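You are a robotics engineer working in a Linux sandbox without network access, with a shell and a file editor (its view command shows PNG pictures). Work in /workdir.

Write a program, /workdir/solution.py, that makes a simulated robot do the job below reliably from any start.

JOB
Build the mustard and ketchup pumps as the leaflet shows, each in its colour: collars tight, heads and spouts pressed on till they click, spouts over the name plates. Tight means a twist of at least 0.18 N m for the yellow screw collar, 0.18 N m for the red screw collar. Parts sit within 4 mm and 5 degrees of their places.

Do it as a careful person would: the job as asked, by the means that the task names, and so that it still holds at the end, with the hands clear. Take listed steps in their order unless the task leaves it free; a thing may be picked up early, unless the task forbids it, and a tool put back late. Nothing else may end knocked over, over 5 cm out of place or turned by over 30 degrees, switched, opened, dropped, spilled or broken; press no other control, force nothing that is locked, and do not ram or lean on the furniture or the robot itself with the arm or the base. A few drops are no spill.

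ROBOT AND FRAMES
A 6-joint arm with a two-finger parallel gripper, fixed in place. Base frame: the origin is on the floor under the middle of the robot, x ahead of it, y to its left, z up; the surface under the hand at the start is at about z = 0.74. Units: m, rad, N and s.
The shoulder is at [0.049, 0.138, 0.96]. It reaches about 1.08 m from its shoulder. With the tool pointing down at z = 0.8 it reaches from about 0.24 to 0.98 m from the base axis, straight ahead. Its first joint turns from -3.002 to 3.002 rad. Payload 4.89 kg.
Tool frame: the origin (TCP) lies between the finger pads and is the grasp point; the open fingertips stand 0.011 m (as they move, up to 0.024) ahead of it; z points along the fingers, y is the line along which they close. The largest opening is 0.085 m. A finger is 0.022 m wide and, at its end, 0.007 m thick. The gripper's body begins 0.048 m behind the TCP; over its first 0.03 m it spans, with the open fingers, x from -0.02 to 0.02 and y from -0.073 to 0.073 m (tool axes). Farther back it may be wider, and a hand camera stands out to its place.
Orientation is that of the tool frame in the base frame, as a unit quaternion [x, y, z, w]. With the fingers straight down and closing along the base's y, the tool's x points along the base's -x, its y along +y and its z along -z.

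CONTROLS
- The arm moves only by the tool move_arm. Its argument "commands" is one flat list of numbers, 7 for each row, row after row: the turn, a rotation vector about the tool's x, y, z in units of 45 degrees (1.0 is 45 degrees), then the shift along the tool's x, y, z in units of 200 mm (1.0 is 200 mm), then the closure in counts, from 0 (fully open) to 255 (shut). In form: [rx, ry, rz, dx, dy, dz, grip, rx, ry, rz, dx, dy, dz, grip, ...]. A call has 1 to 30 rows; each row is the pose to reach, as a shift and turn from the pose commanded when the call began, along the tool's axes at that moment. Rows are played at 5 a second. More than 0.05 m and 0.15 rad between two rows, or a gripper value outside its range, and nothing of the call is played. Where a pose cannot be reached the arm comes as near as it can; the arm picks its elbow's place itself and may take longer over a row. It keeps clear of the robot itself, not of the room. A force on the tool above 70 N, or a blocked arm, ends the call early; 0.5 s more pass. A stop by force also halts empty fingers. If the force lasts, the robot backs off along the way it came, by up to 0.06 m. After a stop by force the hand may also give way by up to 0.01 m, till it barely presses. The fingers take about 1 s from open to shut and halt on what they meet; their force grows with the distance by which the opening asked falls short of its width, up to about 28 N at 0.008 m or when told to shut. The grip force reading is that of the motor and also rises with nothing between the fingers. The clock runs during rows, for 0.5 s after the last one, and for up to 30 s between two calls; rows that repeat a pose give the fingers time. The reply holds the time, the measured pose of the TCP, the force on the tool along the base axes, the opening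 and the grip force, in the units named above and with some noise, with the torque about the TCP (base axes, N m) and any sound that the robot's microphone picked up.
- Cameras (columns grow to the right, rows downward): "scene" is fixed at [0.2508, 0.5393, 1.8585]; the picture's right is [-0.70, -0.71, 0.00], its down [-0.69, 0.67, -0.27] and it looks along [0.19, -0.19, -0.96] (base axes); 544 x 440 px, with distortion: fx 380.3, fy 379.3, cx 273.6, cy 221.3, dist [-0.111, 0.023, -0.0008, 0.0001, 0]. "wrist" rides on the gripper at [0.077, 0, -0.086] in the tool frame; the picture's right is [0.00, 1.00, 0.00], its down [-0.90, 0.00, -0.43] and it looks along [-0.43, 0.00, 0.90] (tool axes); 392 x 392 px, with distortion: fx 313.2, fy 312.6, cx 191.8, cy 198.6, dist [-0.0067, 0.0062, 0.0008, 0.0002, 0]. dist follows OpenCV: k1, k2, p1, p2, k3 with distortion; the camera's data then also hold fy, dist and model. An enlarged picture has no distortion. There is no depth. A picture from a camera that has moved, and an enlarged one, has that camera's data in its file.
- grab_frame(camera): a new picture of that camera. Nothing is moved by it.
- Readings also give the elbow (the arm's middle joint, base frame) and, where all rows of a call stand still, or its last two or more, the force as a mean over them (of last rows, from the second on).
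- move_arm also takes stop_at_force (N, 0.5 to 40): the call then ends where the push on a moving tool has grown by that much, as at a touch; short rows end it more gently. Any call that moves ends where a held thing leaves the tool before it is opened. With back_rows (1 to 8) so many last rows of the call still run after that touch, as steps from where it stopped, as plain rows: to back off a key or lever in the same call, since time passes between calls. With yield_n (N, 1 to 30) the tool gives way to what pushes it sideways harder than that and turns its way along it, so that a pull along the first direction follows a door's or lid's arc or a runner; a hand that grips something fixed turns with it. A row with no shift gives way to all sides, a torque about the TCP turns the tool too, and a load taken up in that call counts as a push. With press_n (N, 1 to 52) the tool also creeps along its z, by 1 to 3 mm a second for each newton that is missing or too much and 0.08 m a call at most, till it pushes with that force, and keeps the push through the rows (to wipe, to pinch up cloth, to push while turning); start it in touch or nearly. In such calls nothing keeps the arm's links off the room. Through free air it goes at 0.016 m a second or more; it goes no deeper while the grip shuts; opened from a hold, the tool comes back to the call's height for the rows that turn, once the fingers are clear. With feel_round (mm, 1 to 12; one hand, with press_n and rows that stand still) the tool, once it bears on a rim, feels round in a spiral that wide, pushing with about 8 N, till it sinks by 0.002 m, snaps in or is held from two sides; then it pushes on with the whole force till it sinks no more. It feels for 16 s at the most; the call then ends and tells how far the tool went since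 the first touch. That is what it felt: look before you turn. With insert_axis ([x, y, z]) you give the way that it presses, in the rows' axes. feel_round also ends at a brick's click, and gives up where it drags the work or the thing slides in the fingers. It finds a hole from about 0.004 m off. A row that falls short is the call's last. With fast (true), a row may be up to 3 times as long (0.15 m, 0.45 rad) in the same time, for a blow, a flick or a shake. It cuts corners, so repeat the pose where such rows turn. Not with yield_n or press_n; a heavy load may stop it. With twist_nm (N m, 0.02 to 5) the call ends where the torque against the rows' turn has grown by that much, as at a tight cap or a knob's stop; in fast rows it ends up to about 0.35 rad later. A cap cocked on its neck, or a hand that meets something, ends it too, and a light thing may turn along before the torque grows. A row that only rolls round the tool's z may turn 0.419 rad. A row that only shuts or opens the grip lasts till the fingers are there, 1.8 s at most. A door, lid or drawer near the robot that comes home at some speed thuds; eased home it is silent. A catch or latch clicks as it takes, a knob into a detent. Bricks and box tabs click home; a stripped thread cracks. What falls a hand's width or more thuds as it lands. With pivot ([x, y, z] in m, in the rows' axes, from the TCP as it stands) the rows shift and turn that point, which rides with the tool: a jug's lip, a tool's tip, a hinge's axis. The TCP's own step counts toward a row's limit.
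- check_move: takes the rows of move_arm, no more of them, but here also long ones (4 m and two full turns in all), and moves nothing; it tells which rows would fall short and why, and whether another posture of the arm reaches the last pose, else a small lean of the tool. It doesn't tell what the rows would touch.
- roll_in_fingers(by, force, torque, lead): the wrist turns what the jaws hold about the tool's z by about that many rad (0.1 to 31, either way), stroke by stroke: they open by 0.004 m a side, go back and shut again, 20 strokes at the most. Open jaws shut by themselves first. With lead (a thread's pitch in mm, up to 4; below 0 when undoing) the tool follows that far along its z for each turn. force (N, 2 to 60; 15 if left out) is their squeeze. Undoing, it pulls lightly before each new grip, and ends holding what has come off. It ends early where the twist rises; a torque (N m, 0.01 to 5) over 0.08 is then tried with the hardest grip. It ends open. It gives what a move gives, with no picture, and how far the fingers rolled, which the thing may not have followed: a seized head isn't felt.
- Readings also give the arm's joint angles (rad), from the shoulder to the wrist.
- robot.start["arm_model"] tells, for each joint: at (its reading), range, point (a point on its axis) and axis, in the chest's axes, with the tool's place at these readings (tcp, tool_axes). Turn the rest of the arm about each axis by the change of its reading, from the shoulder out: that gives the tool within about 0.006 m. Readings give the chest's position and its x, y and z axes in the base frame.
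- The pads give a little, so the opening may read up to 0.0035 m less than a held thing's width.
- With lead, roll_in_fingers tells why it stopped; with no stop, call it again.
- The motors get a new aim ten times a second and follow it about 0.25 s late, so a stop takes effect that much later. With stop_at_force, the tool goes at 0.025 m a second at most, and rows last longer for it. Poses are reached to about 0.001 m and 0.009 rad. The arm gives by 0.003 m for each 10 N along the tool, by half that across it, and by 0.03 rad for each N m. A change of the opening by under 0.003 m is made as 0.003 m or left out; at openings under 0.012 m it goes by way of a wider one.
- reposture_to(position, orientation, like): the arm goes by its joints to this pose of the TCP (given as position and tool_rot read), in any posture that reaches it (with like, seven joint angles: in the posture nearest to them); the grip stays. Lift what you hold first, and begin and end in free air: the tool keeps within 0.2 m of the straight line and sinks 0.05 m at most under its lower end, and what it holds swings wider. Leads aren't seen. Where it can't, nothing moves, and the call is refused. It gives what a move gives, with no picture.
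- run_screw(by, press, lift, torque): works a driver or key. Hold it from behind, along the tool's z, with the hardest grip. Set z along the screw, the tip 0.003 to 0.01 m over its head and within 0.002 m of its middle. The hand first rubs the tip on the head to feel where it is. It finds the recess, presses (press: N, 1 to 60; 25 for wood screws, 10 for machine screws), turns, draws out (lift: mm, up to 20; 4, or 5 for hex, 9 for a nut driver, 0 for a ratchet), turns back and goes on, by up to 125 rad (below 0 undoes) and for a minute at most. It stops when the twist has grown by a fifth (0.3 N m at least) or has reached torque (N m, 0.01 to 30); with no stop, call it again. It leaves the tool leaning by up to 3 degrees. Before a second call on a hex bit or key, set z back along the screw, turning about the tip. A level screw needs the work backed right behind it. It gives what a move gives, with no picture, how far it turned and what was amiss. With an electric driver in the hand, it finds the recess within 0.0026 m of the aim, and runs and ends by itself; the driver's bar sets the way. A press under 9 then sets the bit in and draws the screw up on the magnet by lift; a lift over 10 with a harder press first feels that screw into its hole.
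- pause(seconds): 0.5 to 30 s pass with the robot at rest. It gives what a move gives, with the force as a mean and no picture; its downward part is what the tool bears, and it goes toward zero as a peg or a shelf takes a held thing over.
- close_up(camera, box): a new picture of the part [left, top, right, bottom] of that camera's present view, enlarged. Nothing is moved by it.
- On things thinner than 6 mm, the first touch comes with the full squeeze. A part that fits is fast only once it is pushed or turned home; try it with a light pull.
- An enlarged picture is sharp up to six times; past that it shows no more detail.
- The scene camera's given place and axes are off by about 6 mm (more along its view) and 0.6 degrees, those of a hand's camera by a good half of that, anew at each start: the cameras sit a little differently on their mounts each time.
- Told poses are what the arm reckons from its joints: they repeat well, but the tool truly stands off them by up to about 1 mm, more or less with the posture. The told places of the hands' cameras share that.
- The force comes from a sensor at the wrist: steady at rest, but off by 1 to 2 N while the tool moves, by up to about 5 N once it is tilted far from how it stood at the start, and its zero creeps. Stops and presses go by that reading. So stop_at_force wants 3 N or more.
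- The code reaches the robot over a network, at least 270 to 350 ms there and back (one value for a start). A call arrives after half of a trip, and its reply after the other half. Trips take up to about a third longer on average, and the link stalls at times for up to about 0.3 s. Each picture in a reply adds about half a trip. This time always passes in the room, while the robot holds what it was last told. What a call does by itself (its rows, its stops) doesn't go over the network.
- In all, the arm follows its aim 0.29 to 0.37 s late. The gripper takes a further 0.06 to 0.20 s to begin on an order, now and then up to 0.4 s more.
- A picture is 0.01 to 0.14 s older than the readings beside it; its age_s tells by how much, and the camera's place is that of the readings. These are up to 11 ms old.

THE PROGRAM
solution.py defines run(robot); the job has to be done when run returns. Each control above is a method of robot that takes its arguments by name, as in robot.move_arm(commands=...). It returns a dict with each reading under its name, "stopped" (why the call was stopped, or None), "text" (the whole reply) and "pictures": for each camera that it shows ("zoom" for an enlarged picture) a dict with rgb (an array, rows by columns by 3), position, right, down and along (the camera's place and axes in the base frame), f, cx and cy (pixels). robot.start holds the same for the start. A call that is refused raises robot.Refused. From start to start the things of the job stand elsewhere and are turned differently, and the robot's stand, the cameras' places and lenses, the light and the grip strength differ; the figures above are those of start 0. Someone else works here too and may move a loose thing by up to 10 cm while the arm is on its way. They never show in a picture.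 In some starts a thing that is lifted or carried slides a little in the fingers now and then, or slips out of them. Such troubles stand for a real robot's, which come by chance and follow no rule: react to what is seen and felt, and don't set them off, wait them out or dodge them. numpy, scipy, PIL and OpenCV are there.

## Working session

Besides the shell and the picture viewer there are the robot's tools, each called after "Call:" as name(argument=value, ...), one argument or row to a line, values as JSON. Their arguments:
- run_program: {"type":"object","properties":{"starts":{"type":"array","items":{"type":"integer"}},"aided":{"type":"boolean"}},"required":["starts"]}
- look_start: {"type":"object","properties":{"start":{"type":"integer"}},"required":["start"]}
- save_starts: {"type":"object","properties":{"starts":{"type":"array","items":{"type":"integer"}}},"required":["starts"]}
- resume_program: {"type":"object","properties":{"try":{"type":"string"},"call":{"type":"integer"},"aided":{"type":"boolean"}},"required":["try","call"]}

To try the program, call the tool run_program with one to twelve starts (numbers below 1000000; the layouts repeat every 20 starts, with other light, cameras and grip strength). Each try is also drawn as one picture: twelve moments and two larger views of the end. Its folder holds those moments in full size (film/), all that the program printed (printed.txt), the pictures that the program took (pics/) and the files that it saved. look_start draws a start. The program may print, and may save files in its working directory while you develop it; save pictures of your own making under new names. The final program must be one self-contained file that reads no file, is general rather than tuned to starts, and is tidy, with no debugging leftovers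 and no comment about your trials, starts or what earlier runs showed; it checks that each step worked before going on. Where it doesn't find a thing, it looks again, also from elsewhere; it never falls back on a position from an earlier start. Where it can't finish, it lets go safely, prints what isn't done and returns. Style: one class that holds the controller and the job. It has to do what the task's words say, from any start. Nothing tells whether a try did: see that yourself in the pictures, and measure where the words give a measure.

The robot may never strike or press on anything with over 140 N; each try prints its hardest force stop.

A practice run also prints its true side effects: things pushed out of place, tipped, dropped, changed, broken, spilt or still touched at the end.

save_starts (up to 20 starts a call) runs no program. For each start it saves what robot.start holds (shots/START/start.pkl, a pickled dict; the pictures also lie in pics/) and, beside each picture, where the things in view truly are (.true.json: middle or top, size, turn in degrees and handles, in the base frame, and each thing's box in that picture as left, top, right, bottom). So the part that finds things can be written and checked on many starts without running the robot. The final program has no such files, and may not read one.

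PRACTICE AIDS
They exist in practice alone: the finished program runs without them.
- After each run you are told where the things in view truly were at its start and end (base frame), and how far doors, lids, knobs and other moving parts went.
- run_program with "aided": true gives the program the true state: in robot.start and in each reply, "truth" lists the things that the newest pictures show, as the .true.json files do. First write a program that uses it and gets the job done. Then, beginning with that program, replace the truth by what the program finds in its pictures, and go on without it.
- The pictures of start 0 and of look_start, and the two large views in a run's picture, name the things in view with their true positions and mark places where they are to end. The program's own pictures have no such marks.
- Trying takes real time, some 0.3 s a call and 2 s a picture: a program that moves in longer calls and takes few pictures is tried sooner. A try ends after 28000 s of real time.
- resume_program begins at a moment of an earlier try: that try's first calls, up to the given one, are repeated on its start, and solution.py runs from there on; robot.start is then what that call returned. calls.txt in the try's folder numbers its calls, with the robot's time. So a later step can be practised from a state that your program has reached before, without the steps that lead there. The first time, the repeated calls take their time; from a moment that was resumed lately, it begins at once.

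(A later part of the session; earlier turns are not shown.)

```bash
cd /workdir && ls && wc -l src/*.py && cat src/a_head.py
```

```text
base.py
build.sh
dimfit.py
e1.py
e2.py
e3.py
e4.py
e5.py
e6.py
e7.py
e8.py
ed.py
ex1.py
ex10.py
ex11.py
ex12.py
ex13.py
ex2.py
ex2b.py
ex3.py
ex4.py
ex5.py
ex6.py
ex7.py
ex8.py
ex9.py
final.py
final_a.py
final_b.py
fitdev.py
k.py
lg.py
mont.py
mounts.pkl
o.txt
o2.txt
p.py
p1.txt
p2.txt
pics
plantest.py
runs
rv.py
s1.py
shots
solution.py
src
src_bak1
src_bak2
src_bak3
src_bak4
src_bak5
src_bak6
src_old_head.py
st.py
st1.txt
start0
t1.py
t10.py
t11.py
t12.py
t13.py
t14.py
t15.py
t16.py
t17.py
t18.py
t19.py
t2.py
t20.py
t21.py
t22.py
t23.py
t24.py
t25.py
t26.py
t3.py
t4.py
t40.py
t41.py
t42.py
t43.py
t44.py
t45.py
t46.py
t47.py
t48.py
t5.py
t50.py
t51.py
t52.py
t53.py
t54.py
t6.py
t7.py
t8.py
t9.py
tools.py
tr.py
unused.py
v
  370 src/a_head.py
  411 src/b_see.py
  172 src/c_move.py
  667 src/d_job.py
   80 src/z_dev.py
 1700 total
"""Builds the mustard and ketchup pumps on their stand, guided by the wrist camera.

Shapes and grips are listed in mm, in each thing's own frame (origin in the middle of its foot,
z up). Everything else is in metres and radians; poses are 4 x 4 matrices in the base frame.
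"""
import re
from collections import Counter
from contextlib import suppress
from functools import lru_cache, partial
from itertools import islice, product
from types import SimpleNamespace

import cv2
import numpy as np
from scipy.spatial.transform import Rotation

MM = 0.001
DEG = np.pi / 180
TABLE = 0.74
UP = np.array([0.0, 0.0, 1.0])
WORK_AREA = (0.16, -0.60, 1.16, 0.92)
COLOURS = ('yellow', 'red')
PAINTS = ('yellow', 'red', 'wood', 'pale', 'table', 'chrome')

SHOULDER = np.array([0.06, 0.0, 0.96])
UPPER_ARM, FOREARM, SIDE_STEP, WRIST_LINK, HAND_LENGTH = 0.425, 0.392, 0.134, 0.1, 0.242
WIDEST, SQUEEZE = 85 * MM, 11 * MM
STEEPEST = 66 * DEG
DOWNWARD = np.diag([-1.0, 1.0, -1.0, 1.0])


# ---------------------------------------------------------------------------------- geometry

def pose(position=(0, 0, 0), turn=(0, 0, 0)):
    """A pose from a position and a rotation vector."""
    matrix = np.eye(4)
    matrix[:3, :3] = Rotation.from_rotvec(turn).as_matrix()
    matrix[:3, 3] = position
    return matrix


def yawed(angle):
    return pose(turn=(0, 0, angle))


def pitched(angle):
    return pose(turn=(0, angle, 0))


def lifted(frame, height):
    return pose((0, 0, height)) @ frame


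def backed(tool, distance):
    return tool @ pose((0, 0, -distance))


def upright(tool):
    """The tool pose at the same place with the fingers straight down."""
    axis = unit(np.cross(tool[:3, 2], -UP)) @ tool[:3, :3]
    return tool @ pose(turn=axis * angle_between(tool[:3, 2], -UP))


def inverse(frame):
    return np.linalg.inv(frame)


def turn_of(frame):
    return Rotation.from_matrix(frame[..., :3, :3]).as_rotvec()


def yaw_of(frame):
    return np.arctan2(frame[1, 0], frame[0, 0])


def angle_between(a, b):
    return np.arccos(np.clip(np.sum(unit(a) * unit(b), axis=-1), -1, 1))


def unit(vectors):
    return vectors / np.maximum(np.linalg.norm(vectors, axis=-1, keepdims=True), 1e-9)


def carried(frame, points):
    """Points of a frame (or of a stack of frames) in the coordinates of its parent."""
    return points @ np.swapaxes(frame[..., :3, :3], -1, -2) + frame[..., None, :3, 3]


def ring(z, diameter, y=0):
    """Points and tangents of a level circle."""
    angle = np.linspace(0, 2 * np.pi, int(20 + diameter), endpoint=False)
    cos, sin, zero = np.cos(angle), np.sin(angle), 0 * angle
    return np.c_[diameter / 2 * cos, y + diameter / 2 * sin, z + zero, -sin, cos, zero]


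def line(start, end):
    """Points and tangents of a straight edge, short of its corners."""
    way = np.subtract(end, start)
    length = np.linalg.norm(way)
    along = np.linspace(3 / length, 1 - 3 / length, int(2.3 * np.sqrt(length)))
    return np.c_[start + along[:, None] * way, np.tile(way / length, (len(along), 1))]


def outline(*corners):
    return np.vstack([line(a, b) for a, b in zip(corners, corners[1:] + corners[:1])])


def oblong(z, width, length, x=0, y=0):
    return outline(*[(x + i * width / 2, y + j * length / 2, z)
                     for i, j in ((-1, -1), (1, -1), (1, 1), (-1, 1))])


def box(z0, z1, width, length, x=0, y=0, corner=0, paint=None):
    """An upright prism with rounded corners."""
    return SimpleNamespace(middle=np.array([x, y, (z0 + z1) / 2]) * MM, corner=corner * MM,
                           half=np.array([width, length, z1 - z0]) / 2 * MM, paint=paint)


def drum(z0, z1, diameter, y=0, paint=None):
    return box(z0, z1, diameter, diameter, 0, y, diameter / 2, paint)


def skin(solids, spacing):
    """Points spread over the surfaces of some solids."""
    points = []
    for solid in solids:
        steps = [np.linspace(-1, 1, int(np.ceil(2 * half / spacing)) + 1) for half in solid.half]
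        grid = np.stack(np.meshgrid(*steps), axis=-1).reshape(-1, 3)
        grid = grid[np.abs(grid).max(axis=1) == 1] * solid.half
        straight = solid.half - (solid.corner, solid.corner, 0)
        core = np.clip(grid, -straight, straight)
        bulge = np.minimum(np.linalg.norm(grid - core, axis=1, keepdims=True), solid.corner)
        points.append(solid.middle + core + unit(grid - core) * bulge)
    return np.vstack(points)


def distance_to(solids, frame, points):
    """Signed distance from points to the nearest of some solids."""
    local = (points - frame[:3, 3]) @ frame[:3, :3]
    nearest = np.inf
    for solid in solids:
        x, y, z = np.moveaxis(np.abs(local - solid.middle) - solid.half, -1, 0)
        x, y = x + solid.corner, y + solid.corner
        side = np.hypot(x.clip(0), y.clip(0)) + np.minimum(np.maximum(x, y), 0) - solid.corner
        whole = np.hypot(side.clip(0), z.clip(0)) + np.minimum(np.maximum(side, z), 0)
        nearest = np.minimum(nearest, whole)
    return nearest


# ---------------------------------------------------------------------------------- the things

def shape(edges, solids, tubes=(), period=2 * np.pi, soft_edges=(), hollows=()):
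    """Edges and the flanks of tubes show in pictures; solids hide, collide and bear paint.

    The period is the turn after which the shape looks the same (0 for a round one). Soft edges
    are less exact, and used only when the thing has tipped over. A finger may enter a hollow.
    """
    points = skin(solids, 8 * MM)
    low, high = points.min(axis=0), points.max(axis=0)
    return SimpleNamespace(edges=edges, soft_edges=soft_edges, solids=solids, tubes=tubes,
                           hollows=hollows, period=period, skin=points, middle=(low + high) / 2,
                           radius=np.linalg.norm(high - low) / 2)


SHAPES = {
    'stand': shape(
        [oblong(62, 199.2, 127.7, 0, 25.6),
         oblong(62, 62.4, 101.9, -52, 25.6), oblong(62, 62.4, 101.9, 52, 25.6),
         oblong(10.7, 80.2, 39.1, -52, -64.1), oblong(10.7, 80.2, 39.1, 52, -64.1)],
        [box(0, 62, 199, 127.5, 0, 25.6, paint='pale'), box(0, 9, 200, 52, 0, -63.5),
         box(9, 10.7, 80, 39, -52, -64.1, paint='yellow'),
         box(9, 10.7, 80, 39, 52, -64.1, paint='red')]),
    'leaflet': shape(
        [outline((-210, -96, 0), (210, -96, 0), (210, 44, 263), (-210, 44, 263))],
        [box(z, z + 22, 420, 184 - 0.69 * z, 0, 2 + 0.165 * z, paint='pale')
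         for z in range(0, 264, 22)]),
    'block': shape(
        [oblong(34, 219, 63)], [box(0, 34, 220, 64, paint='wood')], period=np.pi),
    'well': shape(
        [oblong(95, 56, 96), oblong(95, 51, 91)],
        [box(0, 95, 56, 96, corner=4, paint='pale')], period=np.pi, hollows=[box(3, 140, 51, 91)],
        soft_edges=[oblong(0.8, 54.6, 94.6),
                    *(line((x, y, 0), (x, y, 95)) for x in (-27.2, 27.2) for y in (-47.2, 47.2))]),
    'plate': shape(
        [oblong(18, 57.8, 97.9), ring(18, 11.5, -32), ring(30, 32, 20), ring(30, 28, 20),
         ring(28.5, 25, 20), oblong(8, 57.8, 97.9), ring(8, 11.5, -32), ring(8, 25, 20)],
        [box(8, 18, 58, 98, paint='own'), box(0, 8, 4, 88, -22), box(0, 8, 4, 88, 22),
         drum(18, 28, 33, 20)]),
    'barrel': shape(
        [ring(119, 30.5), ring(119, 23), ring(107.5, 32.6), ring(0, 24)],
        [drum(107.5, 116, 32.5, paint='pale'), drum(116, 119, 30.5, paint='pale'),
         drum(0, 107.5, 24)],
        [((0, 0, 3), (0, 0, 107), 24)], period=0),
    'plunger': shape(
        [ring(152, 5), ring(150, 10), ring(104, 17), ring(90, 17), ring(26, 17), ring(0, 17)],
        [drum(0, 26, 17, paint='own'), drum(26, 150, 10), drum(90, 104, 17, paint='own')],
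        [((0, 0, 104), (0, 0, 150), 10), ((0, 0, 26), (0, 0, 87), 10),
         ((0, 0, 0), (0, 0, 26), 17), ((0, 0, 90), (0, 0, 104), 17)], period=0),
    'collar': shape(
        [ring(24, 39.7), ring(24, 11.3), ring(22.2, 44), ring(0, 44), ring(0, 38)],
        [drum(0, 22, 44, paint='own'), drum(22, 24, 39.7, paint='own')],
        [((0, 0, 0), (0, 0, 22), 44)], period=0),
    'head': shape(
        [ring(23.2, 35.3), ring(13, 35.3), ring(0, 22), ring(0, 14.3)],
        [drum(13, 23, 35.3, paint='own'), drum(0, 13, 22, paint='own'),
         drum(23, 26, 25, paint='own')],
        [((0, 0, 13), (0, 0, 23), 35.3)], period=0),
    'spout': shape(
        [ring(1.5, 10), ring(25, 18), ring(49.5, 18)],
        [drum(0, 25, 10, paint='own'), drum(25, 49.5, 18, paint='own'), drum(49.5, 70, 8.5),
         box(68, 74.5, 6, 44, 0, -22, paint='chrome'), box(61, 67, 6, 5, 0, -46.5),
         box(52, 59, 6, 5, 0, -52)],
        [((0, 0, 0), (0, 0, 25), 10), ((0, 0, 25), (0, 0, 49.5), 18),
         ((0, -7, 71.3), (0, -41, 71.3), 8.6), ((0, -43.5, 69), (0, -54.5, 51.5), 8.6)]),
}

# Turns that bring a part's y onto the line along which the fingers close.
ALL_ROUND = np.array([yawed(angle * DEG) for angle in range(0, 360, 15)])
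ALONG, ACROSS = ALL_ROUND[0::12], ALL_ROUND[6::12]
NOSE_FROM_CAMERA, NOSE_BESIDE_CAMERA = ALL_ROUND[17:20], ALL_ROUND[[5, 7]]
ENDWISE = pose(turn=(90 * DEG, 0, 0)) @ ALONG

# Ways to take a part, the best first: the point between the pads, the width there, how far the
# fingertips pass that point, and the lines along which they may close.
GRIPS = {
    'well': [((0, y, z), 56, 11, ACROSS) for z in (85, 48, 10) for y in (0, -14, 14, -38, 38)]
            + [((0, y, z), 2.5, 9, ALONG) for z in (84, 89, 93) for y in (-46.75, 46.75)],
    'plate': [((0, y, 13), 58, depth, ACROSS) for depth in (4.5, 0) for y in (0, -14, 14, -30, 30)]
             + [((0, 20, 25), 33.5, depth, ALL_ROUND) for depth in (4.5, 0)],
    'barrel': [((0, 0, 113.5), 32.5, depth, ALL_ROUND) for depth in (4.5, 1)]
              + [((0, 0, z), 24, depth, ALL_ROUND) for z in (85, 55, 25) for depth in (8, 3)],
    'plunger': [((0, 0, 138), 10, 13, ALL_ROUND)]
               + [((0, 0, z), 10, depth, ALL_ROUND) for z in (130, 58) for depth in (6, 2, -1, -3)],
    'collar': [((0, 0, 13), 44, depth, ALL_ROUND) for depth in (7, 2)]
              + [((0, 0, 7), 44, 9, ALL_ROUND)],
    'head': [((0, 0, z), 35.3, depth, ALL_ROUND)
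             for z, depth in ((18, 9), (18, 4), (9, 10), (18, 0))]
            + [((0, 0, z), 22, 4, ALL_ROUND) for z in (6, 1)],
    'spout': [((0, 0, 41), 18, depth, closings)
              for closings in (NOSE_FROM_CAMERA, NOSE_BESIDE_CAMERA) for depth in (8, 6, 4)]
             + [((0, 0, 10), 10, 3, ALL_ROUND), ((0, -27, 71.3), 9, 2, ENDWISE)]
             + [((0, 0, 35), 18, depth, ALL_ROUND) for depth in (6, 2, -1, -3)],
}


def step(parent, mouth, seat, stroke, slack, click=False):
    """A step of the leaflet: the part goes straight down at the mouth of its parent.

    The seat is the height of its foot over the table, the stroke how far above that it begins,
    and the slack how far above that it is sure to be in.
    """
    return SimpleNamespace(parent=parent, mouth=np.array(mouth) * MM, seat=TABLE + seat * MM,
                           stroke=stroke * MM, slack=slack * MM, click=click)


STEPS = {
    'well': step('stand', (52, 25.6, 62), 10, 62, 12),
    'plate': step('well', (0, 0, 95), 97, 18, 2.5),
    'barrel': step('plate', (0, 20, 30), 19, 118, 20),
    'plunger': step('barrel', (0, 0, 119), 23, 125, 12),
    'collar': step('plunger', (0, 0, 152), 124.5, 60, 5),
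    'head': step('plunger', (0, 0, 152), 163, 22, 10, click=True),
    'spout': step('plate', (0, -32, 18), 91, 34, 10, click=True),
}
TIGHT_COLLAR_SEAT = TABLE + 118 * MM
TIGHT_TWIST, THREAD_PITCH = 0.35, 3
MOST_ROUNDS = 14
UNSEEN_WARMTH = 0.985
LEDGES = (0, 34, 62, 115)
SHIFT_INCLINES = {'head': (0, 70, 80, 87), 'plunger': (90,), 'spout': (90,)}
BLOCK_HOLES = {'plunger': [(0, 0, 6)], 'spout': [(-80, 0, 9), (80, 0, 9)]}


def thing_at(kind, colour, frame, merit=0.0):
    return SimpleNamespace(kind=kind, colour=colour, pose=frame, merit=merit,
                           lost=False, searched=False, clicked=False)


def by_merit(guesses):
    return sorted(guesses, key=lambda guess: -guess.merit)


def resting(kind, turn, height=0.0):
    """A thing so turned, with its middle over the origin and its lowest point at a height."""
    points = carried(turn, SHAPES[kind].skin)
    x, y, _ = carried(turn, SHAPES[kind].middle[None])[0]
    return pose((-x, -y, TABLE + height - points[:, 2].min())) @ turn


def ways_to_lie(kind, inclines, height=0):
    """Poses, apart from place and yaw, in which a fallen part may have come to rest."""
    spins = np.arange(0, SHAPES[kind].period or 1, 90 * DEG)
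    return [resting(kind, pitched(incline * DEG) @ yawed(spin), height * MM)
            for incline in inclines for spin in (spins if incline % 180 else spins[:1])]


def distance_from(thing, points):
    """Signed distance from points to a thing's material."""
    form = SHAPES[thing.kind]
    return np.maximum(distance_to(form.solids, thing.pose, points),
                      -distance_to(form.hollows, thing.pose, points))


def finger_reach(opening):
    """How far the fingertips stand ahead of the TCP."""
    openings, reaches = (18, 32, 45, 58, 72, 85), (24.1, 23.4, 21.8, 19.5, 16, 10.9)
    return np.interp(opening / MM, openings, reaches) * MM


def fingers(opening):
    """The solids of both fingers and their links, in the tool frame."""
    tip, half = finger_reach(opening) / MM, opening / MM / 2
    return [solid for side in (-1, 1) for solid in (
        box(tip - 40, tip, 22, 7, y=side * (half + 3.5)),
        box(tip - 44, tip - 6, 22, 14, y=side * (half + 7)),
        box(tip - 62, tip - 40, 30, 36, y=side * (half + 16)))]


@lru_cache
def hand_skin(opening):
    """Points on the fingers, the gripper's body, the wrist and the camera."""
    body = [box(-100, finger_reach(opening) / MM - 62, 42, 126 + 26 * opening / WIDEST),
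            drum(-300, -100, 80), box(-124, -83, 36, 36, x=85), box(-130, -105, 34, 20, x=54),
            box(-125, -85, 24, 40, x=-45)]
    return np.vstack([skin(fingers(opening), 11 * MM), skin(body, 18 * MM)])


def arm_at(tools):
    """For a stack of tool poses: which are in reach, the last joint, and balls along the arm."""
    x_axis, y_axis, z_axis, position = np.moveaxis(tools[:, :3], -1, 0)
    wrist = position - HAND_LENGTH * z_axis - SHOULDER
    span = np.hypot(wrist[:, 0], wrist[:, 1]).clip(SIDE_STEP)
    heading = np.arctan2(wrist[:, 1], wrist[:, 0]) - np.arcsin(SIDE_STEP / span)
    ahead = np.c_[np.cos(heading), np.sin(heading), 0 * heading]
    left = np.cross(UP, ahead)
    link = unit(np.cross(z_axis, left))
    fore_end = wrist - SIDE_STEP * left - WRIST_LINK * link
    out, height = np.sum(fore_end * ahead, axis=1), fore_end[:, 2]
    cos = (out ** 2 + height ** 2 - UPPER_ARM ** 2 - FOREARM ** 2) / (2 * UPPER_ARM * FOREARM)
    bend = np.arccos(cos.clip(-1, 1))
    lean = np.arctan2(out, height) - np.arctan2(FOREARM * np.sin(bend), UPPER_ARM + FOREARM * cos)
    elbow = UPPER_ARM * (np.sin(lean)[:, None] * ahead + np.cos(lean)[:, None] * UP)
    roll = np.arctan2(np.sum(link * y_axis, axis=1), -np.sum(link * x_axis, axis=1))
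    off_the_body = (out > 0.08) & (bend < 2.65) & ((lean > 0) | (elbow[:, 1] > -0.072))
    wrist_free = (np.abs(roll) < 2.85) & (np.abs(np.sum(z_axis * left, axis=1)) < 0.9)
    forearm = unit(fore_end - elbow)
    for x, z, room in ((0, -0.14, 0.136), (0.085, -0.104, 0.08)):
        offset = position + x * x_axis + z * z_axis - SHOULDER - fore_end
        offset -= np.sum(offset * forearm, axis=1, keepdims=True).clip(max=0) * forearm
        wrist_free &= np.linalg.norm(offset, axis=1) > room
    in_reach = off_the_body & wrist_free & (bend > 0.16)
    bones = ((SIDE_STEP * left, elbow + SIDE_STEP * left, 0.075), (elbow, fore_end, 0.062),
             (fore_end - 0.02 * left, fore_end + 0.16 * left, 0.06),
             (wrist - 0.13 * link, wrist + 0.02 * link, 0.058))
    along = np.linspace(0, 1, 12)[:, None]
    balls = np.concatenate([a[:, None] + along * (b - a)[:, None] for a, b, _ in bones], axis=1)
    return SimpleNamespace(in_reach=in_reach, roll=roll, balls=SHOULDER + balls,
                           radii=np.repeat([radius for *_, radius in bones], len(along)))


def paint_of(rgb):
    """Which pixels have which of the paints, one channel for each."""
    hue, saturation, _ = cv2.split(cv2.cvtColor(rgb, cv2.COLOR_RGB2HSV))
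    greenish = (hue > 100) & (hue < 200) & (saturation > 0.1)
    beyond_wood = np.interp(hue, (28, 30, 35, 38), (1, 0.6, 0.56, 0.3))
    return np.dstack([(hue < 72) & (saturation > beyond_wood),
                      ((hue < 22) | (hue > 335)) & (saturation > 0.25),
                      (hue > 22) & (hue < 48) & (saturation > 0.28) & (saturation < 0.66),
                      (saturation < 0.33) & ~greenish, greenish, ~greenish]).astype(np.float32)
```

```bash
cd /workdir && cat src/b_see.py
```

```text
class PumpBuilder:
    """The arm's controller and the job."""

    def __init__(self, robot):
        self.robot = robot
        self.things = []
        self.pumps = {colour: {} for colour in COLOURS}
        self.chosen = {}
        self.table = None
        self.held = None
        self.hold = None
        self.last_taken = None
        self.mount_error = np.eye(4)
        self.white = np.ones(3, np.float32)
        self.tries = np.random.default_rng(0).normal(size=(1500, 12))
        self.tries[0] = 0
        self.note(robot.start)
        self.lens = self.view_from(robot.start['pictures']['wrist'])
        self.mount = inverse(self.tool) @ self.lens.camera
        self.aperture = WIDEST
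        self.aim = self.tool

    def note(self, reply):
        self.tool = pose(reply['position'], Rotation.from_quat(reply['tool_rot']).as_rotvec())
        self.opening = reply['grip_width']
        for sound in re.findall('snap|click|pop', str(reply.get('heard'))):
            if self.last_taken:
                self.last_taken.clicked = sound != 'pop'
        if self.held:
            self.held.pose = self.tool @ inverse(self.hold.tool)
        return reply

    def others(self, *but):
        """The things whose places are known, apart from some."""
        return [thing for thing in self.things
                if not thing.lost and not any(thing is other for other in but)]

    def built(self):
        return [part for pump in self.pumps.values() for part in pump.values()]

    # ------------------------------------------------------------------------------ pictures

    def view_from(self, picture):
        axes = np.c_[picture['right'], picture['down'], picture['along']]
        image = cv2.GaussianBlur(picture['rgb'].astype(np.float32), (0, 0), 0.8)
        return SimpleNamespace(
            image=image, paint=paint_of(image / self.white),
            camera=pose(picture['position'], Rotation.from_matrix(axes).as_rotvec()),
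            focal=np.array([picture['f'], picture.get('fy', picture['f'])]),
            centre=np.array([picture['cx'], picture['cy']]),
            dist=picture.get('dist', np.zeros(5)), tool=self.tool, opening=self.opening)

    def photo(self, *things):
        """A picture from the wrist, enlarged on some things or else whole."""
        self.note(self.robot.pause(seconds=0.5))
        if not things:
            return self.view_from(self.robot.grab_frame(camera='wrist')['pictures']['wrist'])
        self.lens.camera = self.tool @ self.mount
        points = np.vstack([carried(t.pose, SHAPES[t.kind].skin) for t in things])
        size = self.lens.image.shape[0]
        pixels = self.project(self.lens, points).clip(0, size)
        low, high = pixels.min(axis=0), pixels.max(axis=0)
        half = int(np.clip((high - low).max() / 2 + 25, 50, size / 2))
        u, v = np.clip((low + high) / 2, half, size - half).astype(int).tolist()
        reply = self.robot.close_up(camera='wrist', box=[u - half, v - half, u + half, v + half])
        return self.view_from(reply['pictures']['zoom'])

    def camera_of(self, view):
        return view.camera @ self.mount_error

    def project(self, view, points):
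        camera = self.camera_of(view)
        local = (points - camera[:3, 3]) @ camera[:3, :3]
        flat = local[..., :2] / local[..., 2:].clip(1e-3)
        k1, k2, p1, p2, k3 = view.dist
        r2 = np.sum(flat ** 2, axis=-1, keepdims=True).clip(0, 2)
        scale = 1 + r2 * (k1 + r2 * (k2 + r2 * k3)) + 2 * (flat @ (p2, p1))[..., None]
        return ((flat * scale + r2 * (p2, p1)) * view.focal + view.centre).astype(np.float32)

    def sample(self, view, layers, points):
        pixels = self.project(view, points).reshape(len(points), -1, 2)
        values = cv2.remap(layers, pixels, None, cv2.INTER_LINEAR, borderMode=cv2.BORDER_REPLICATE)
        return values.reshape(*points.shape[:-1], -1)

    @staticmethod
    def unhidden(points, eye, hiders):
        """Which points no solid hides from the eye; hiders are (solids, frame, margin)."""
        sight = unit(eye - points)[:, None] * np.r_[2, 3.2, 5, 7.5, 11:200:6][:, None] * MM
        free = np.ones(len(points), bool)
        for solids, frame, margin in hiders:
            free &= distance_to(solids, frame, points[:, None] + sight).min(axis=1) > margin
        return free

    def visible(self, thing, view, points):
        """Which of a thing's points a picture shows."""
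        hiders = [(SHAPES[thing.kind].solids, thing.pose, -0.4 * MM),
                  (fingers(view.opening), view.tool, 0.5 * MM)]
        hiders += [(SHAPES[other.kind].solids, other.pose, -0.4 * MM)
                   for other in self.others(thing) if self.gap(thing, other) < 0.1]
        pixels = self.project(view, points)
        shown = np.all((pixels > 4) & (pixels < np.array(view.image.shape[1::-1]) - 5), axis=1)
        if shown.any():
            shown[shown] = self.unhidden(points[shown], self.camera_of(view)[:3, 3], hiders)
        return shown

    @staticmethod
    def middle(thing):
        return carried(thing.pose, SHAPES[thing.kind].middle[None])[0]

    def gap(self, one, other):
        """The room between the balls that enclose two things."""
        return (np.linalg.norm(self.middle(one) - self.middle(other))
                - SHAPES[one.kind].radius - SHAPES[other.kind].radius)

    @staticmethod
    def contour(thing, eye):
        """Points and tangents of a thing's edges and flanks, as seen from the eye."""
        form = SHAPES[thing.kind]
        curves = [*form.edges, *(form.soft_edges if thing.pose[2, 2] < 0.98 else ())]
        for start, end, diameter in form.tubes:
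            axis = unit(np.subtract(end, start))
            toward = (eye - thing.pose[:3, 3]) @ thing.pose[:3, :3] / MM - start
            toward -= axis * (toward @ axis)
            sin = diameter / 2 / max(np.linalg.norm(toward), diameter)
            for cos in np.sqrt(1 - sin ** 2) * np.array([-1, 1]):
                flank = diameter / 2 * (cos * np.cross(axis, unit(toward)) + sin * unit(toward))
                curves.append(line(start + flank, end + flank))
        curves = np.vstack(curves)
        points = carried(thing.pose, curves[:, :3] * MM)
        tangents = curves[:, 3:] @ thing.pose[:3, :3].T
        broadside = np.linalg.norm(np.cross(unit(eye - points), tangents), axis=1) > 0.2
        return points[broadside], tangents[broadside]

    def edges_near(self, view, points, tangents, normals, reach):
        """Offsets and strengths of the clearest edges across each point of a contour."""
        pixel = np.linalg.norm(points - view.camera[:3, 3], axis=1).mean() / view.focal[0]
        step = max(pixel / 2, reach / 80)
        across = np.arange(-int(reach / step) - 8, int(reach / step) + 9) * step
        along = np.linspace(-1, 1, 5) * max(0.6 * MM, 1.5 * pixel)
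        grid = (points[:, None, None] + across[:, None, None] * normals[:, None, None]
                + along[:, None] * tangents[:, None, None])
        profile = self.sample(view, view.image, grid).mean(axis=2)
        slope = np.linalg.norm(profile[:, 2:] - profile[:, :-2], axis=2) * max(pixel / step, 1) / 2
        before, here, after = slope[:, :-2], slope[:, 1:-1], slope[:, 2:]
        summit = ((after - before) / (2 * here - before - after).clip(1e-6)).clip(-1, 1) / 2
        rival = cv2.dilate(here, np.ones((1, 2 * int(4 * pixel / step) + 1), np.uint8))
        strength = ((here > before) & (here >= after)) * here ** 2 / (here ** 2 + 9)
        strength *= np.sqrt(here / rival.clip(1e-6))
        best = np.argsort(-strength, axis=1)[:, :8]
        return (np.take_along_axis(across[2:-2] + step * summit, best, axis=1),
                np.take_along_axis(strength, best, axis=1), np.full(len(points), pixel))

    def fit(self, thing, views, spread, pivot=None, mount_spread=(0,) * 6):
        """Moves a thing's pose onto the edges in some pictures; tells how well it matches.

        The spreads are the expected errors (mm and degrees) of the thing, along and about the
        axes of the pivot, and of the camera on its mount.
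        """
        pivot = pose(thing.pose[:3, 3]) if pivot is None else pivot
        spread = np.r_[spread, mount_spread] * np.tile(np.repeat([MM, DEG], 3), 2)
        extent = max(*spread[:3], *spread[3:6] * SHAPES[thing.kind].radius, *spread[6:9])
        moved, match, scatter = np.zeros(12), 0.0, 1.0
        while scatter * extent > 0.2 * MM:
            rows = []
            for view in views:
                camera = self.camera_of(view)
                points, tangents = self.contour(thing, camera[:3, 3])
                shown = self.visible(thing, view, points)
                if shown.sum() < 8:
                    continue
                points, tangents = points[shown], tangents[shown]
                normals = unit(np.cross(camera[:3, 3] - points, tangents))
                slopes = [sign * vectors @ frame[:3, :3]
                          for sign, frame in ((1, pivot), (-1, camera))
                          for vectors in (normals, np.cross(points - frame[:3, 3], normals))]
                reach = 3 * scatter * extent + 1 * MM
                rows.append((np.hstack(slopes) * spread,
                             *self.edges_near(view, points, tangents, normals, reach)))
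            thing.seen = sum(len(row[0]) for row in rows)
            if not rows:
                return 0.0
            step, match = self.align(*map(np.concatenate, zip(*rows)), moved, scatter, extent)
            moved += step
            step = step * spread
            shifted = pivot @ pose(step[:3], step[3:6])
            thing.pose = shifted @ inverse(pivot) @ thing.pose
            pivot = shifted
            self.mount_error = self.mount_error @ pose(step[6:9], step[9:])
            scatter *= 0.55
        return match

    def best_fit(self, thing, views, starts, pivot, enough=0.65):
        """Fits a thing from several (pose, spread), the likeliest first, till a match is enough."""
        fits = []
        for thing.pose, spread in starts:
            match = self.fit(thing, views, spread, pivot) - 0.03 * min(len(fits), 2)
            fits.append((match + 0.3 * self.paint_match(thing, views), match, thing.pose))
            if match > enough:
                break
        _, match, thing.pose = max(fits, key=lambda fit: fit[0])
        return match

    def align(self, slopes, offsets, strengths, pixels, moved, scatter, extent):
        """The step, in spreads, that best lays a contour on edges: searched, then solved."""
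        blur = np.maximum(max(0.4 * scatter * extent, 0.25 * MM), 0.6 * pixels)[:, None]

        def pull(shift, some=slice(None)):
            miss = (shift[..., None] - offsets[some]) / blur[some]
            return strengths[some] * np.exp(-0.5 * miss ** 2)

        some = slice(None, None, 1 + len(slopes) // 160)
        tries = self.tries * scatter
        merit = pull(tries @ slopes[some].T, some).max(axis=2).mean(axis=1)
        step = tries[np.argmax(merit - 0.004 * np.sum((moved + tries) ** 2, axis=1))]
        for _ in range(4):
            pulls = pull(slopes @ step)
            wanted = np.take_along_axis(offsets, pulls.argmax(axis=1)[:, None], axis=1)[:, 0]
            weighted = slopes.T * pulls.max(axis=1) / (1.2 * MM) ** 2
            step = np.linalg.solve(weighted @ slopes + np.eye(12), weighted @ wanted - moved)
        return step, pull(slopes @ step).max(axis=1).mean()

    @staticmethod
    def spots(thing):
        """Points on a thing's painted surfaces, by the channel of their paint."""
        spots = {}
        for solid in SHAPES[thing.kind].solids:
            if solid.paint:
                channel = PAINTS.index(thing.colour if solid.paint == 'own' else solid.paint)
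                points = skin([solid], max(4 * MM, solid.half.max() / 6))
                spots.setdefault(channel, []).append(carried(thing.pose, points))
        return {channel: np.vstack(points) for channel, points in spots.items()}

    def shown_spots(self, thing, view):
        """The spots that face the camera and that nothing hides."""
        eye = self.camera_of(view)[:3, 3]
        for channel, points in self.spots(thing).items():
            outward = points + 2 * MM * unit(eye - points)
            facing = distance_to(SHAPES[thing.kind].solids, thing.pose, outward) > 0.7 * MM
            points = points[facing & self.visible(thing, view, points)]
            if len(points):
                yield channel, points

    def paint_match(self, thing, views):
        """The share of a thing's visible surface that has the paint it should."""
        plain, chrome = [np.full(4, 0.35)], [np.ones(8)]
        for view in views:
            for channel, points in self.shown_spots(thing, view):
                hits = chrome if PAINTS[channel] == 'chrome' else plain
                hits.append(self.sample(view, view.paint, points)[:, channel])
        return np.concatenate(plain).mean() * np.concatenate(chrome).mean() ** 0.5

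    def chart(self, views, corner, cells, cell, level):
        """The edges (as doubled angles) and the paints that pictures show on a level plane."""
        total = np.zeros((cells[1], cells[0], len(PAINTS) + 3), np.float32)
        plane = np.array([[cell, 0, corner[0]], [0, cell, corner[1]], [0, 0, level], [0, 0, 1]])
        for view in views:
            camera = self.camera_of(view)
            free = np.ones(view.image.shape[:2], np.float32)
            hiders = [(solid, view.tool) for solid in fingers(view.opening)]
            hiders += [(solid, t.pose) for t in self.others() for solid in SHAPES[t.kind].solids]
            for solid, frame in hiders:
                points = carried(frame, skin([solid], max(solid.corner, solid.half.max() / 2)))
                if points[:, 2].max() > level + 5 * MM:
                    points[:, 2] = points[:, 2].clip(level)
                    pixels = self.project(view, points).clip(-3000, 3000).astype(np.int32)
                    cv2.fillConvexPoly(free, cv2.convexHull(pixels), 0)
            lens = np.c_[np.diag(np.r_[view.focal, 0])[:, :2], np.r_[view.centre, 1]]
            warp = lens @ inverse(camera)[:3] @ plane
            cell_in_pixels = cell * view.focal[0] / (camera[2, 3] - level)
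            soft = cv2.GaussianBlur(view.image, (0, 0), 0.4 * cell_in_pixels)
            flags = cv2.INTER_LINEAR | cv2.WARP_INVERSE_MAP
            image, paint, free = (cv2.warpPerspective(layer, warp, cells, flags=flags)
                                  for layer in (soft, view.paint, free))
            dx, dy = (cv2.Sobel(image, -1, *order, scale=1 / 8) for order in ((1, 0), (0, 1)))
            xx, yy, xy = (np.einsum('ijk,ijk->ij', *pair)
                          for pair in ((dx, dx), (dy, dy), (dx, dy)))
            edges = np.dstack([yy - xx, -2 * xy]) / (xx + yy + 60)[..., None]
            total += np.dstack([edges, paint, free]) * cv2.erode(free, None)[..., None]
        return np.ascontiguousarray(np.moveaxis(total[..., :-1] / total[..., -1:].clip(0.5), -1, 0))

    def stencil(self, thing, level_step):
        """A thing from straight above: its edge points with their directions, and its spots."""
        eye = thing.pose[:3, 3] + 5 * UP
        hiders = [(SHAPES[thing.kind].solids, thing.pose, -0.4 * MM)]
        points, tangents = self.contour(thing, eye)
        shown = self.unhidden(points, eye, hiders)
        groups = {None: np.c_[points, np.arctan2(tangents[:, 1], tangents[:, 0])][shown]}
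        for channel, points in self.spots(thing).items():
            inside = distance_to(hiders[0][0], thing.pose, points - 3 * MM * UP) < -1 * MM
            shown = self.unhidden(points, eye, hiders) & inside
            groups[channel] = np.c_[points, 0 * shown][shown]
        for key, rows in groups.items():
            rows[:, 2] = TABLE + np.round((rows[:, 2] - TABLE) / level_step) * level_step
            most = 70 if key is None else 24
            groups[key] = rows[np.linspace(0, len(rows) - 1, min(most, len(rows))).astype(int)]
        return {key: rows for key, rows in groups.items() if len(rows)}

    @staticmethod
    def stencil_score(stencil, charts, yaw, cell, rim):
        """How well a stencil, turned by a yaw, matches the charts at each place inside a rim."""
        score = 1
        for channel, rows in stencil.items():
            total = 0
            places = np.round(carried(yawed(yaw), rows[:, :3])[:, :2] / cell).astype(int) + rim
            for (x, y), (level, angle) in zip(places, rows[:, 2:].tolist()):
                window = charts(level)[:, y:y - 2 * rim, x:x - 2 * rim]
                if channel is None:
                    total += window[0] * np.float32(np.cos(2 * (angle + yaw)))
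                    total += window[1] * np.float32(np.sin(2 * (angle + yaw)))
                else:
                    total += window[2 + channel]
            weight = 1 if channel is None else 1 / max(len(stencil) - 1, 1)
            score *= (total.clip(0) / len(rows)) ** weight
        return score

    def candidates(self, kind, colour, views, area, rests):
        """Guesses, the likeliest first, at a thing that rests in an area in one of some ways."""
        form = SHAPES[kind]
        cell = np.clip(form.radius / 26, 2 * MM, 5 * MM)
        rim = int(form.radius / cell) + 3
        corner = np.array(area[:2])
        cells = tuple((((area[2:] - corner) / cell).astype(int) + 2 * rim).tolist())
        charts = lru_cache(60)(partial(self.chart, views, corner - rim * cell, cells, cell))
        guesses = []
        for rest in rests:
            stencil = self.stencil(thing_at(kind, colour, rest), 1.5 * cell)
            period = form.period if abs(rest[2, 2]) > 0.99 else 2 * np.pi
            best = best_yaw = np.float32(0)
            for yaw in np.arange(0, period or 0.01, min(1.6 * cell / form.radius, 0.15)):
                score = self.stencil_score(stencil, charts, yaw, cell, rim)
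                best, best_yaw = np.maximum(best, score), np.where(score > best, yaw, best_yaw)
            for y, x in np.argwhere((best == cv2.dilate(best, np.ones((9, 9)))) & (best > 0.08)):
                place = pose((*(corner + cell * np.array([x, y])), 0), (0, 0, best_yaw[y, x]))
                guesses.append(thing_at(kind, colour, place @ rest, merit=best[y, x]))
        return (guess for guess in by_merit(guesses) if self.plausible(guess))

    def plausible(self, guess):
        """Whether a thing could be there: on the table or on another thing, and not inside one."""
        middle = self.middle(guess)
        points = carried(guess.pose, SHAPES[guess.kind].skin)
        drop = points[:, 2].min() - TABLE
        for other in self.others():
            if self.gap(guess, other) < 0.01:
                solids = SHAPES[other.kind].solids
                if np.mean(distance_to(solids, other.pose, 0.7 * points + 0.3 * middle) < 0) > 0.15:
                    return False
                drop = min(drop, distance_to(solids, other.pose, points).min())
        return drop < 8 * MM and self.on_table(middle, -0.01)

    def outline_table(self, views):
        """The outline of the table's top, as a convex polygon."""
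        cell, corner = 8 * MM, np.array(WORK_AREA[:2]) - 0.2
        green = self.chart(views, corner, (175, 240), cell, TABLE)[2 + PAINTS.index('table')] > 0.6
        green = cv2.morphologyEx(green.astype(np.uint8), cv2.MORPH_OPEN, np.ones((5, 5)))
        if green.sum() < 2000:
            raise RuntimeError('the table was not found')
        return (corner + cell * cv2.convexHull(cv2.findNonZero(green))).astype(np.float32)

    def on_table(self, point, margin):
        return cv2.pointPolygonTest(self.table, tuple(point[:2]), True) > margin

    def find(self, kind, colour, views, inclines=(0,)):
        """Guesses, the best first, at a thing anywhere on the table."""
        found = self.candidates(kind, colour, views, WORK_AREA, ways_to_lie(kind, inclines))
        guesses = list(islice(found, 8 * len(inclines)))
        for guess in guesses:
            guess.merit *= self.paint_match(guess, views)
        guesses = by_merit(guesses)[:3 * len(inclines)]
        for guess in guesses:
            guess.merit *= self.fit(guess, views, (3, 3, 0, 0, 0, 2))
        return by_merit(guesses)

    def in_blocks(self, kind, colour):
        """Guesses at a plunger or a spout in the free holes of the drying blocks."""
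        guesses = [thing_at(kind, colour, block.pose @ pose(np.array(hole) * MM, (0, 0, yaw)))
                   for block in self.others() if block.kind == 'block'
                   for hole in BLOCK_HOLES.get(kind, ())
                   for yaw in ((0, np.pi) if SHAPES[kind].period else (0,))]
        return [guess for guess in guesses
                if all(np.linalg.norm((guess.pose - other.pose)[:3, 3]) > 0.01
                       for other in self.others() if other.kind == kind)]

    def weigh(self, guesses, views, spread):
        """Fits guesses to some pictures; gives those that differ, the best borne out first."""
        guesses = [guess for guess in guesses if self.paint_match(guess, views) > 0.1]
        for guess in guesses:
            guess.match = self.fit(guess, views, spread, pose(self.middle(guess)))
            guess.paint = self.paint_match(guess, views)
            likelihood = 1.15 if guess.pose[2, 2] > 0.99 else 1
            sunk = TABLE - carried(guess.pose, SHAPES[guess.kind].skin)[:, 2].min()
            guess.merit = (guess.seen * (guess.match - 0.2) * min(0.4 + guess.paint, 1) * likelihood
                           * np.interp(sunk, (2 * MM, 8 * MM), (1, 0.5)))
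        kept = []
        for guess in by_merit(guesses):
            if not any(self.alike(guess, other) for other in kept):
                kept.append(guess)
        return kept

    def alike(self, one, other):
        """Whether two guesses at a thing come to the same."""
        change = inverse(one.pose) @ other.pose
        return (np.linalg.norm(self.middle(one) - self.middle(other)) < 6 * MM
                and change[2, 2] > 0.98
                and (SHAPES[one.kind].period < 2 * np.pi or change[0, 0] > 0.95))

    def find_in_block(self, kind, colour, views):
        """Guesses, the best first, at a part standing in a drying block."""
        guesses = self.weigh(self.in_blocks(kind, colour), views, (1.5, 1.5, 0, 1, 1, 4))
        return sorted((guess for guess in guesses if guess.match > 0.45),
                      key=lambda guess: -guess.match * min(guess.paint, 0.3))
```

```bash
cd /workdir && cat src/c_move.py
```

```text
    # ------------------------------------------------------------------------------ moving

    @staticmethod
    def between(start, goal, shares):
        """Poses along a way on which the last joint keeps off its limits.

        A short way is straight; a long one curves round the robot.
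        """
        roll = np.diff(arm_at(np.array([start, goal])).roll)[0]
        swing = turn_of(inverse(start) @ goal @ yawed(-roll))
        poses = np.array([start @ pose(turn=share * swing) @ yawed(share * roll)
                          for share in shares])
        poses[:, :3, 3] = start[:3, 3] + shares[:, None] * (goal - start)[:3, 3]
        if np.linalg.norm((goal - start)[:2, 3]) > 0.12:
            first, last = (complex(*(end[:3, 3] - SHOULDER)[:2]) for end in (start, goal))
            places = first * (last / first) ** shares
            poses[:, :2, 3] = SHOULDER[:2] + np.c_[places.real, places.imag]
        return poses

    def way(self, start, goal, shift, turn):
        """Poses from start to goal, in steps of at most that shift and turn."""
        poses = self.between(start, goal, np.linspace(0, 1, 11))
        steps = inverse(poses[:-1]) @ poses[1:]
        count = int(10 * max(np.linalg.norm(steps[:, :3, 3], axis=1).max() / shift,
                             np.linalg.norm(turn_of(steps), axis=1).max() / turn)) + 1
        return self.between(start, goal, np.arange(1, count + 1) / count)

    def play(self, poses, **options):
        """One call of the arm through some poses, with the grip as it is asked to be."""
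        strained = np.linalg.norm((self.aim - self.tool)[:3, 3]) > 2.5 * MM
        steps = inverse(self.aim if strained else self.tool) @ poses
        closure = round(255 * (1 - self.aperture / WIDEST))
        rows = np.c_[turn_of(steps) / (45 * DEG), steps[:, :3, 3] / 0.2, [closure] * len(steps)]
        reply = self.note(self.robot.move_arm(commands=rows.ravel().tolist(), **options))
        fell_short = 'out of reach' in reply['text']
        guarded = options and not reply['stopped'] and not fell_short
        self.aim = poses[-1] if guarded else self.tool
        if self.held and self.opening < self.hold.width - 6 * MM:
            self.lose('it slipped out of the fingers')
        if reply['stopped'] and self.held and 'force' not in reply['stopped']:
            self.lose(reply['stopped'])
        if fell_short or (reply['stopped'] and not options):
            raise RuntimeError(f"the arm did not get there ({reply['stopped']})")
        return reply

    def lose(self, why):
        part, self.held = self.held, None
        part.lost = True
        raise RuntimeError(f'the {part.kind} was lost: {why}')

    def move(self, goal, force=None):
        """Moves the tool straight to a pose; with a force, slowly and only up to that touch."""
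        options = {'stop_at_force': force} if force else {}
        shift = 5 * MM if force else 30 * MM if self.held else 42 * MM
        poses = self.way(self.tool, goal, shift, 0.13)
        for chunk in np.array_split(poses, 1 + len(poses) // (30 if force else 22)):
            reply = self.play(chunk, **options)
            if reply['stopped']:
                break
        return reply

    def back_off(self, distance):
        """Draws the hand back along its fingers, as far as the arm reaches."""
        poses = np.array([backed(self.tool, way) for way in np.linspace(distance, 0, 9)])
        self.move(poses[np.argmax(arm_at(poses).in_reach)])

    def settle(self, goal):
        """Moves to a pose and takes out what error is left."""
        for _ in range(3):
            self.move(goal)
            error = inverse(goal) @ self.tool
            if np.linalg.norm(error[:3, 3]) < 0.5 * MM and np.linalg.norm(turn_of(error)) < 0.005:
                break

    def set_grip(self, aperture):
        self.aperture = min(aperture, WIDEST)
        return self.play(self.tool[None])

    def hand_points(self, opening, laden):
        """Points on the hand and its load, in the tool frame."""
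        hand = hand_skin(round(opening, 3))
        if not laden:
            return hand
        return np.vstack([hand, carried(inverse(self.hold.tool), SHAPES[self.held.kind].skin)])

    def clearance(self, tools, opening, laden=False, close_to=(), but=None):
        """The least room round the arm, the hand and its load at each pose; -1 out of reach.

        The fingertips may all but touch the table and the things that they work on.
        """
        arm = arm_at(tools)
        hand = self.hand_points(opening, laden)
        points = np.concatenate([carried(tools, hand), arm.balls], axis=1)
        radii = np.r_[3 * MM * (hand[:, 2] < -45 * MM), arm.radii]
        tips = np.r_[hand[:, 2] > finger_reach(opening) - 16 * MM, arm.radii < 0]
        radii, tips, _ = np.broadcast_arrays(radii, tips, points[..., 2])
        room = points[..., 2] - TABLE - radii
        room += 8 * MM * (tips & (room > 1 * MM))
        for thing in self.others(self.held, but) + [part for part in self.built() if part.lost]:
            spans = np.linalg.norm(points - self.middle(thing), axis=2) - radii
            near = spans < SHAPES[thing.kind].radius + 0.03
            gaps = distance_from(thing, points[near]) - radii[near]
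            if any(thing is other for other in close_to):
                gaps += 8 * MM * (tips[near] & (gaps > 1 * MM))
            room[near] = np.minimum(room[near], gaps)
        return np.where(arm.in_reach, room.min(axis=1).clip(-0.5, 0.03), -1)

    def raised(self, tool, height):
        """The pose lifted till the hand and its load are above a height, and brought in reach."""
        points = self.hand_points(self.opening, bool(self.held))
        tool = lifted(tool, max(0, height - carried(tool, points)[:, 2].min()))
        inward = unit((SHOULDER - tool[:3, 3]) * (1, 1, 0))
        ways = np.arange(-0.25, 0.255, 0.01)
        options = np.array([pose(inward * way) @ tool for way in ways])
        well_in_reach = np.convolve(arm_at(options).in_reach, np.ones(5), 'same') == 5
        return options[np.argmin(np.abs(ways) - well_in_reach)]

    def route(self, ends):
        """The room on the lowest clear way over some poses, and its stops.

        The empty hand stays over all parts.
        """
        routes = []
        for height in np.arange(0.045 if self.held else 0.17, 0.34, 0.04):
            stops = [ends[0], *(self.raised(end, TABLE + height) for end in ends), ends[-1]]
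            poses = np.vstack([self.way(a, b, 15 * MM, 0.12) for a, b in zip(stops, stops[1:])])
            rooms = self.clearance(poses, self.opening, laden=bool(self.held))
            rooms = rooms[np.argmax(rooms > -1):]
            room = -1 if rooms.min() == -1 else rooms[2:-2].min(initial=25 * MM)
            routes.append((room - 0.02 * height, room, stops))
            if room >= 25 * MM:
                break
        return max(routes, key=lambda route: route[0])[1:]

    def travel(self, goal):
        """Goes to a pose; a leaning hand that cannot turn as it is comes upright on the way."""
        room, stops = self.route([self.tool, goal])
        if room <= 0:
            room, stops = self.route([self.tool, upright(self.tool), upright(goal), goal])
        if room <= 0:
            raise RuntimeError('no clear way was found')
        for before, stop in zip(stops, stops[1:]):
            if not np.allclose(before, stop, atol=1e-4):
                self.move(stop)

    def viewpoint(self, target, heading, pitch, distance):
        """The tool pose from which the camera looks at a point."""
        ahead = pose(turn=np.full(3, 120 * DEG / np.sqrt(3)))
        camera = pose(target) @ yawed(heading) @ pitched(pitch) @ ahead @ pose((0, 0, -distance))
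        return camera @ inverse(self.mount)

    def look_at(self, target, turn, pitch, distance, lowest, *things):
        """Takes a picture of a point, as nearly from the given side as the arm can; or None."""
        heading = np.arctan2(*(target - SHOULDER)[1::-1])
        options = np.array([self.viewpoint(target, heading + share * turn * DEG,
                                           (pitch + change) * DEG, distance + farther)
                            for share in (1, 0.6, 0) for change in (0, -7, 7, -14, -21, -28)
                            for farther in (0, 0.05, 0.1)])
        usable = (self.clearance(options, WIDEST) > 0.025) & (options[:, 2, 3] > lowest)
        if not usable.any():
            return None
        self.travel(options[np.argmax(usable)])
        if self.aperture < WIDEST:
            self.set_grip(WIDEST)
        return self.photo(*things)

    def look_round(self, target, turns, pitch, distance, *things):
        """Pictures of a point from several sides."""
        views = [self.look_at(target, turn, pitch, distance, TABLE + 0.19, *things)
                 for turn in turns]
        return [view for view in views if view]
```

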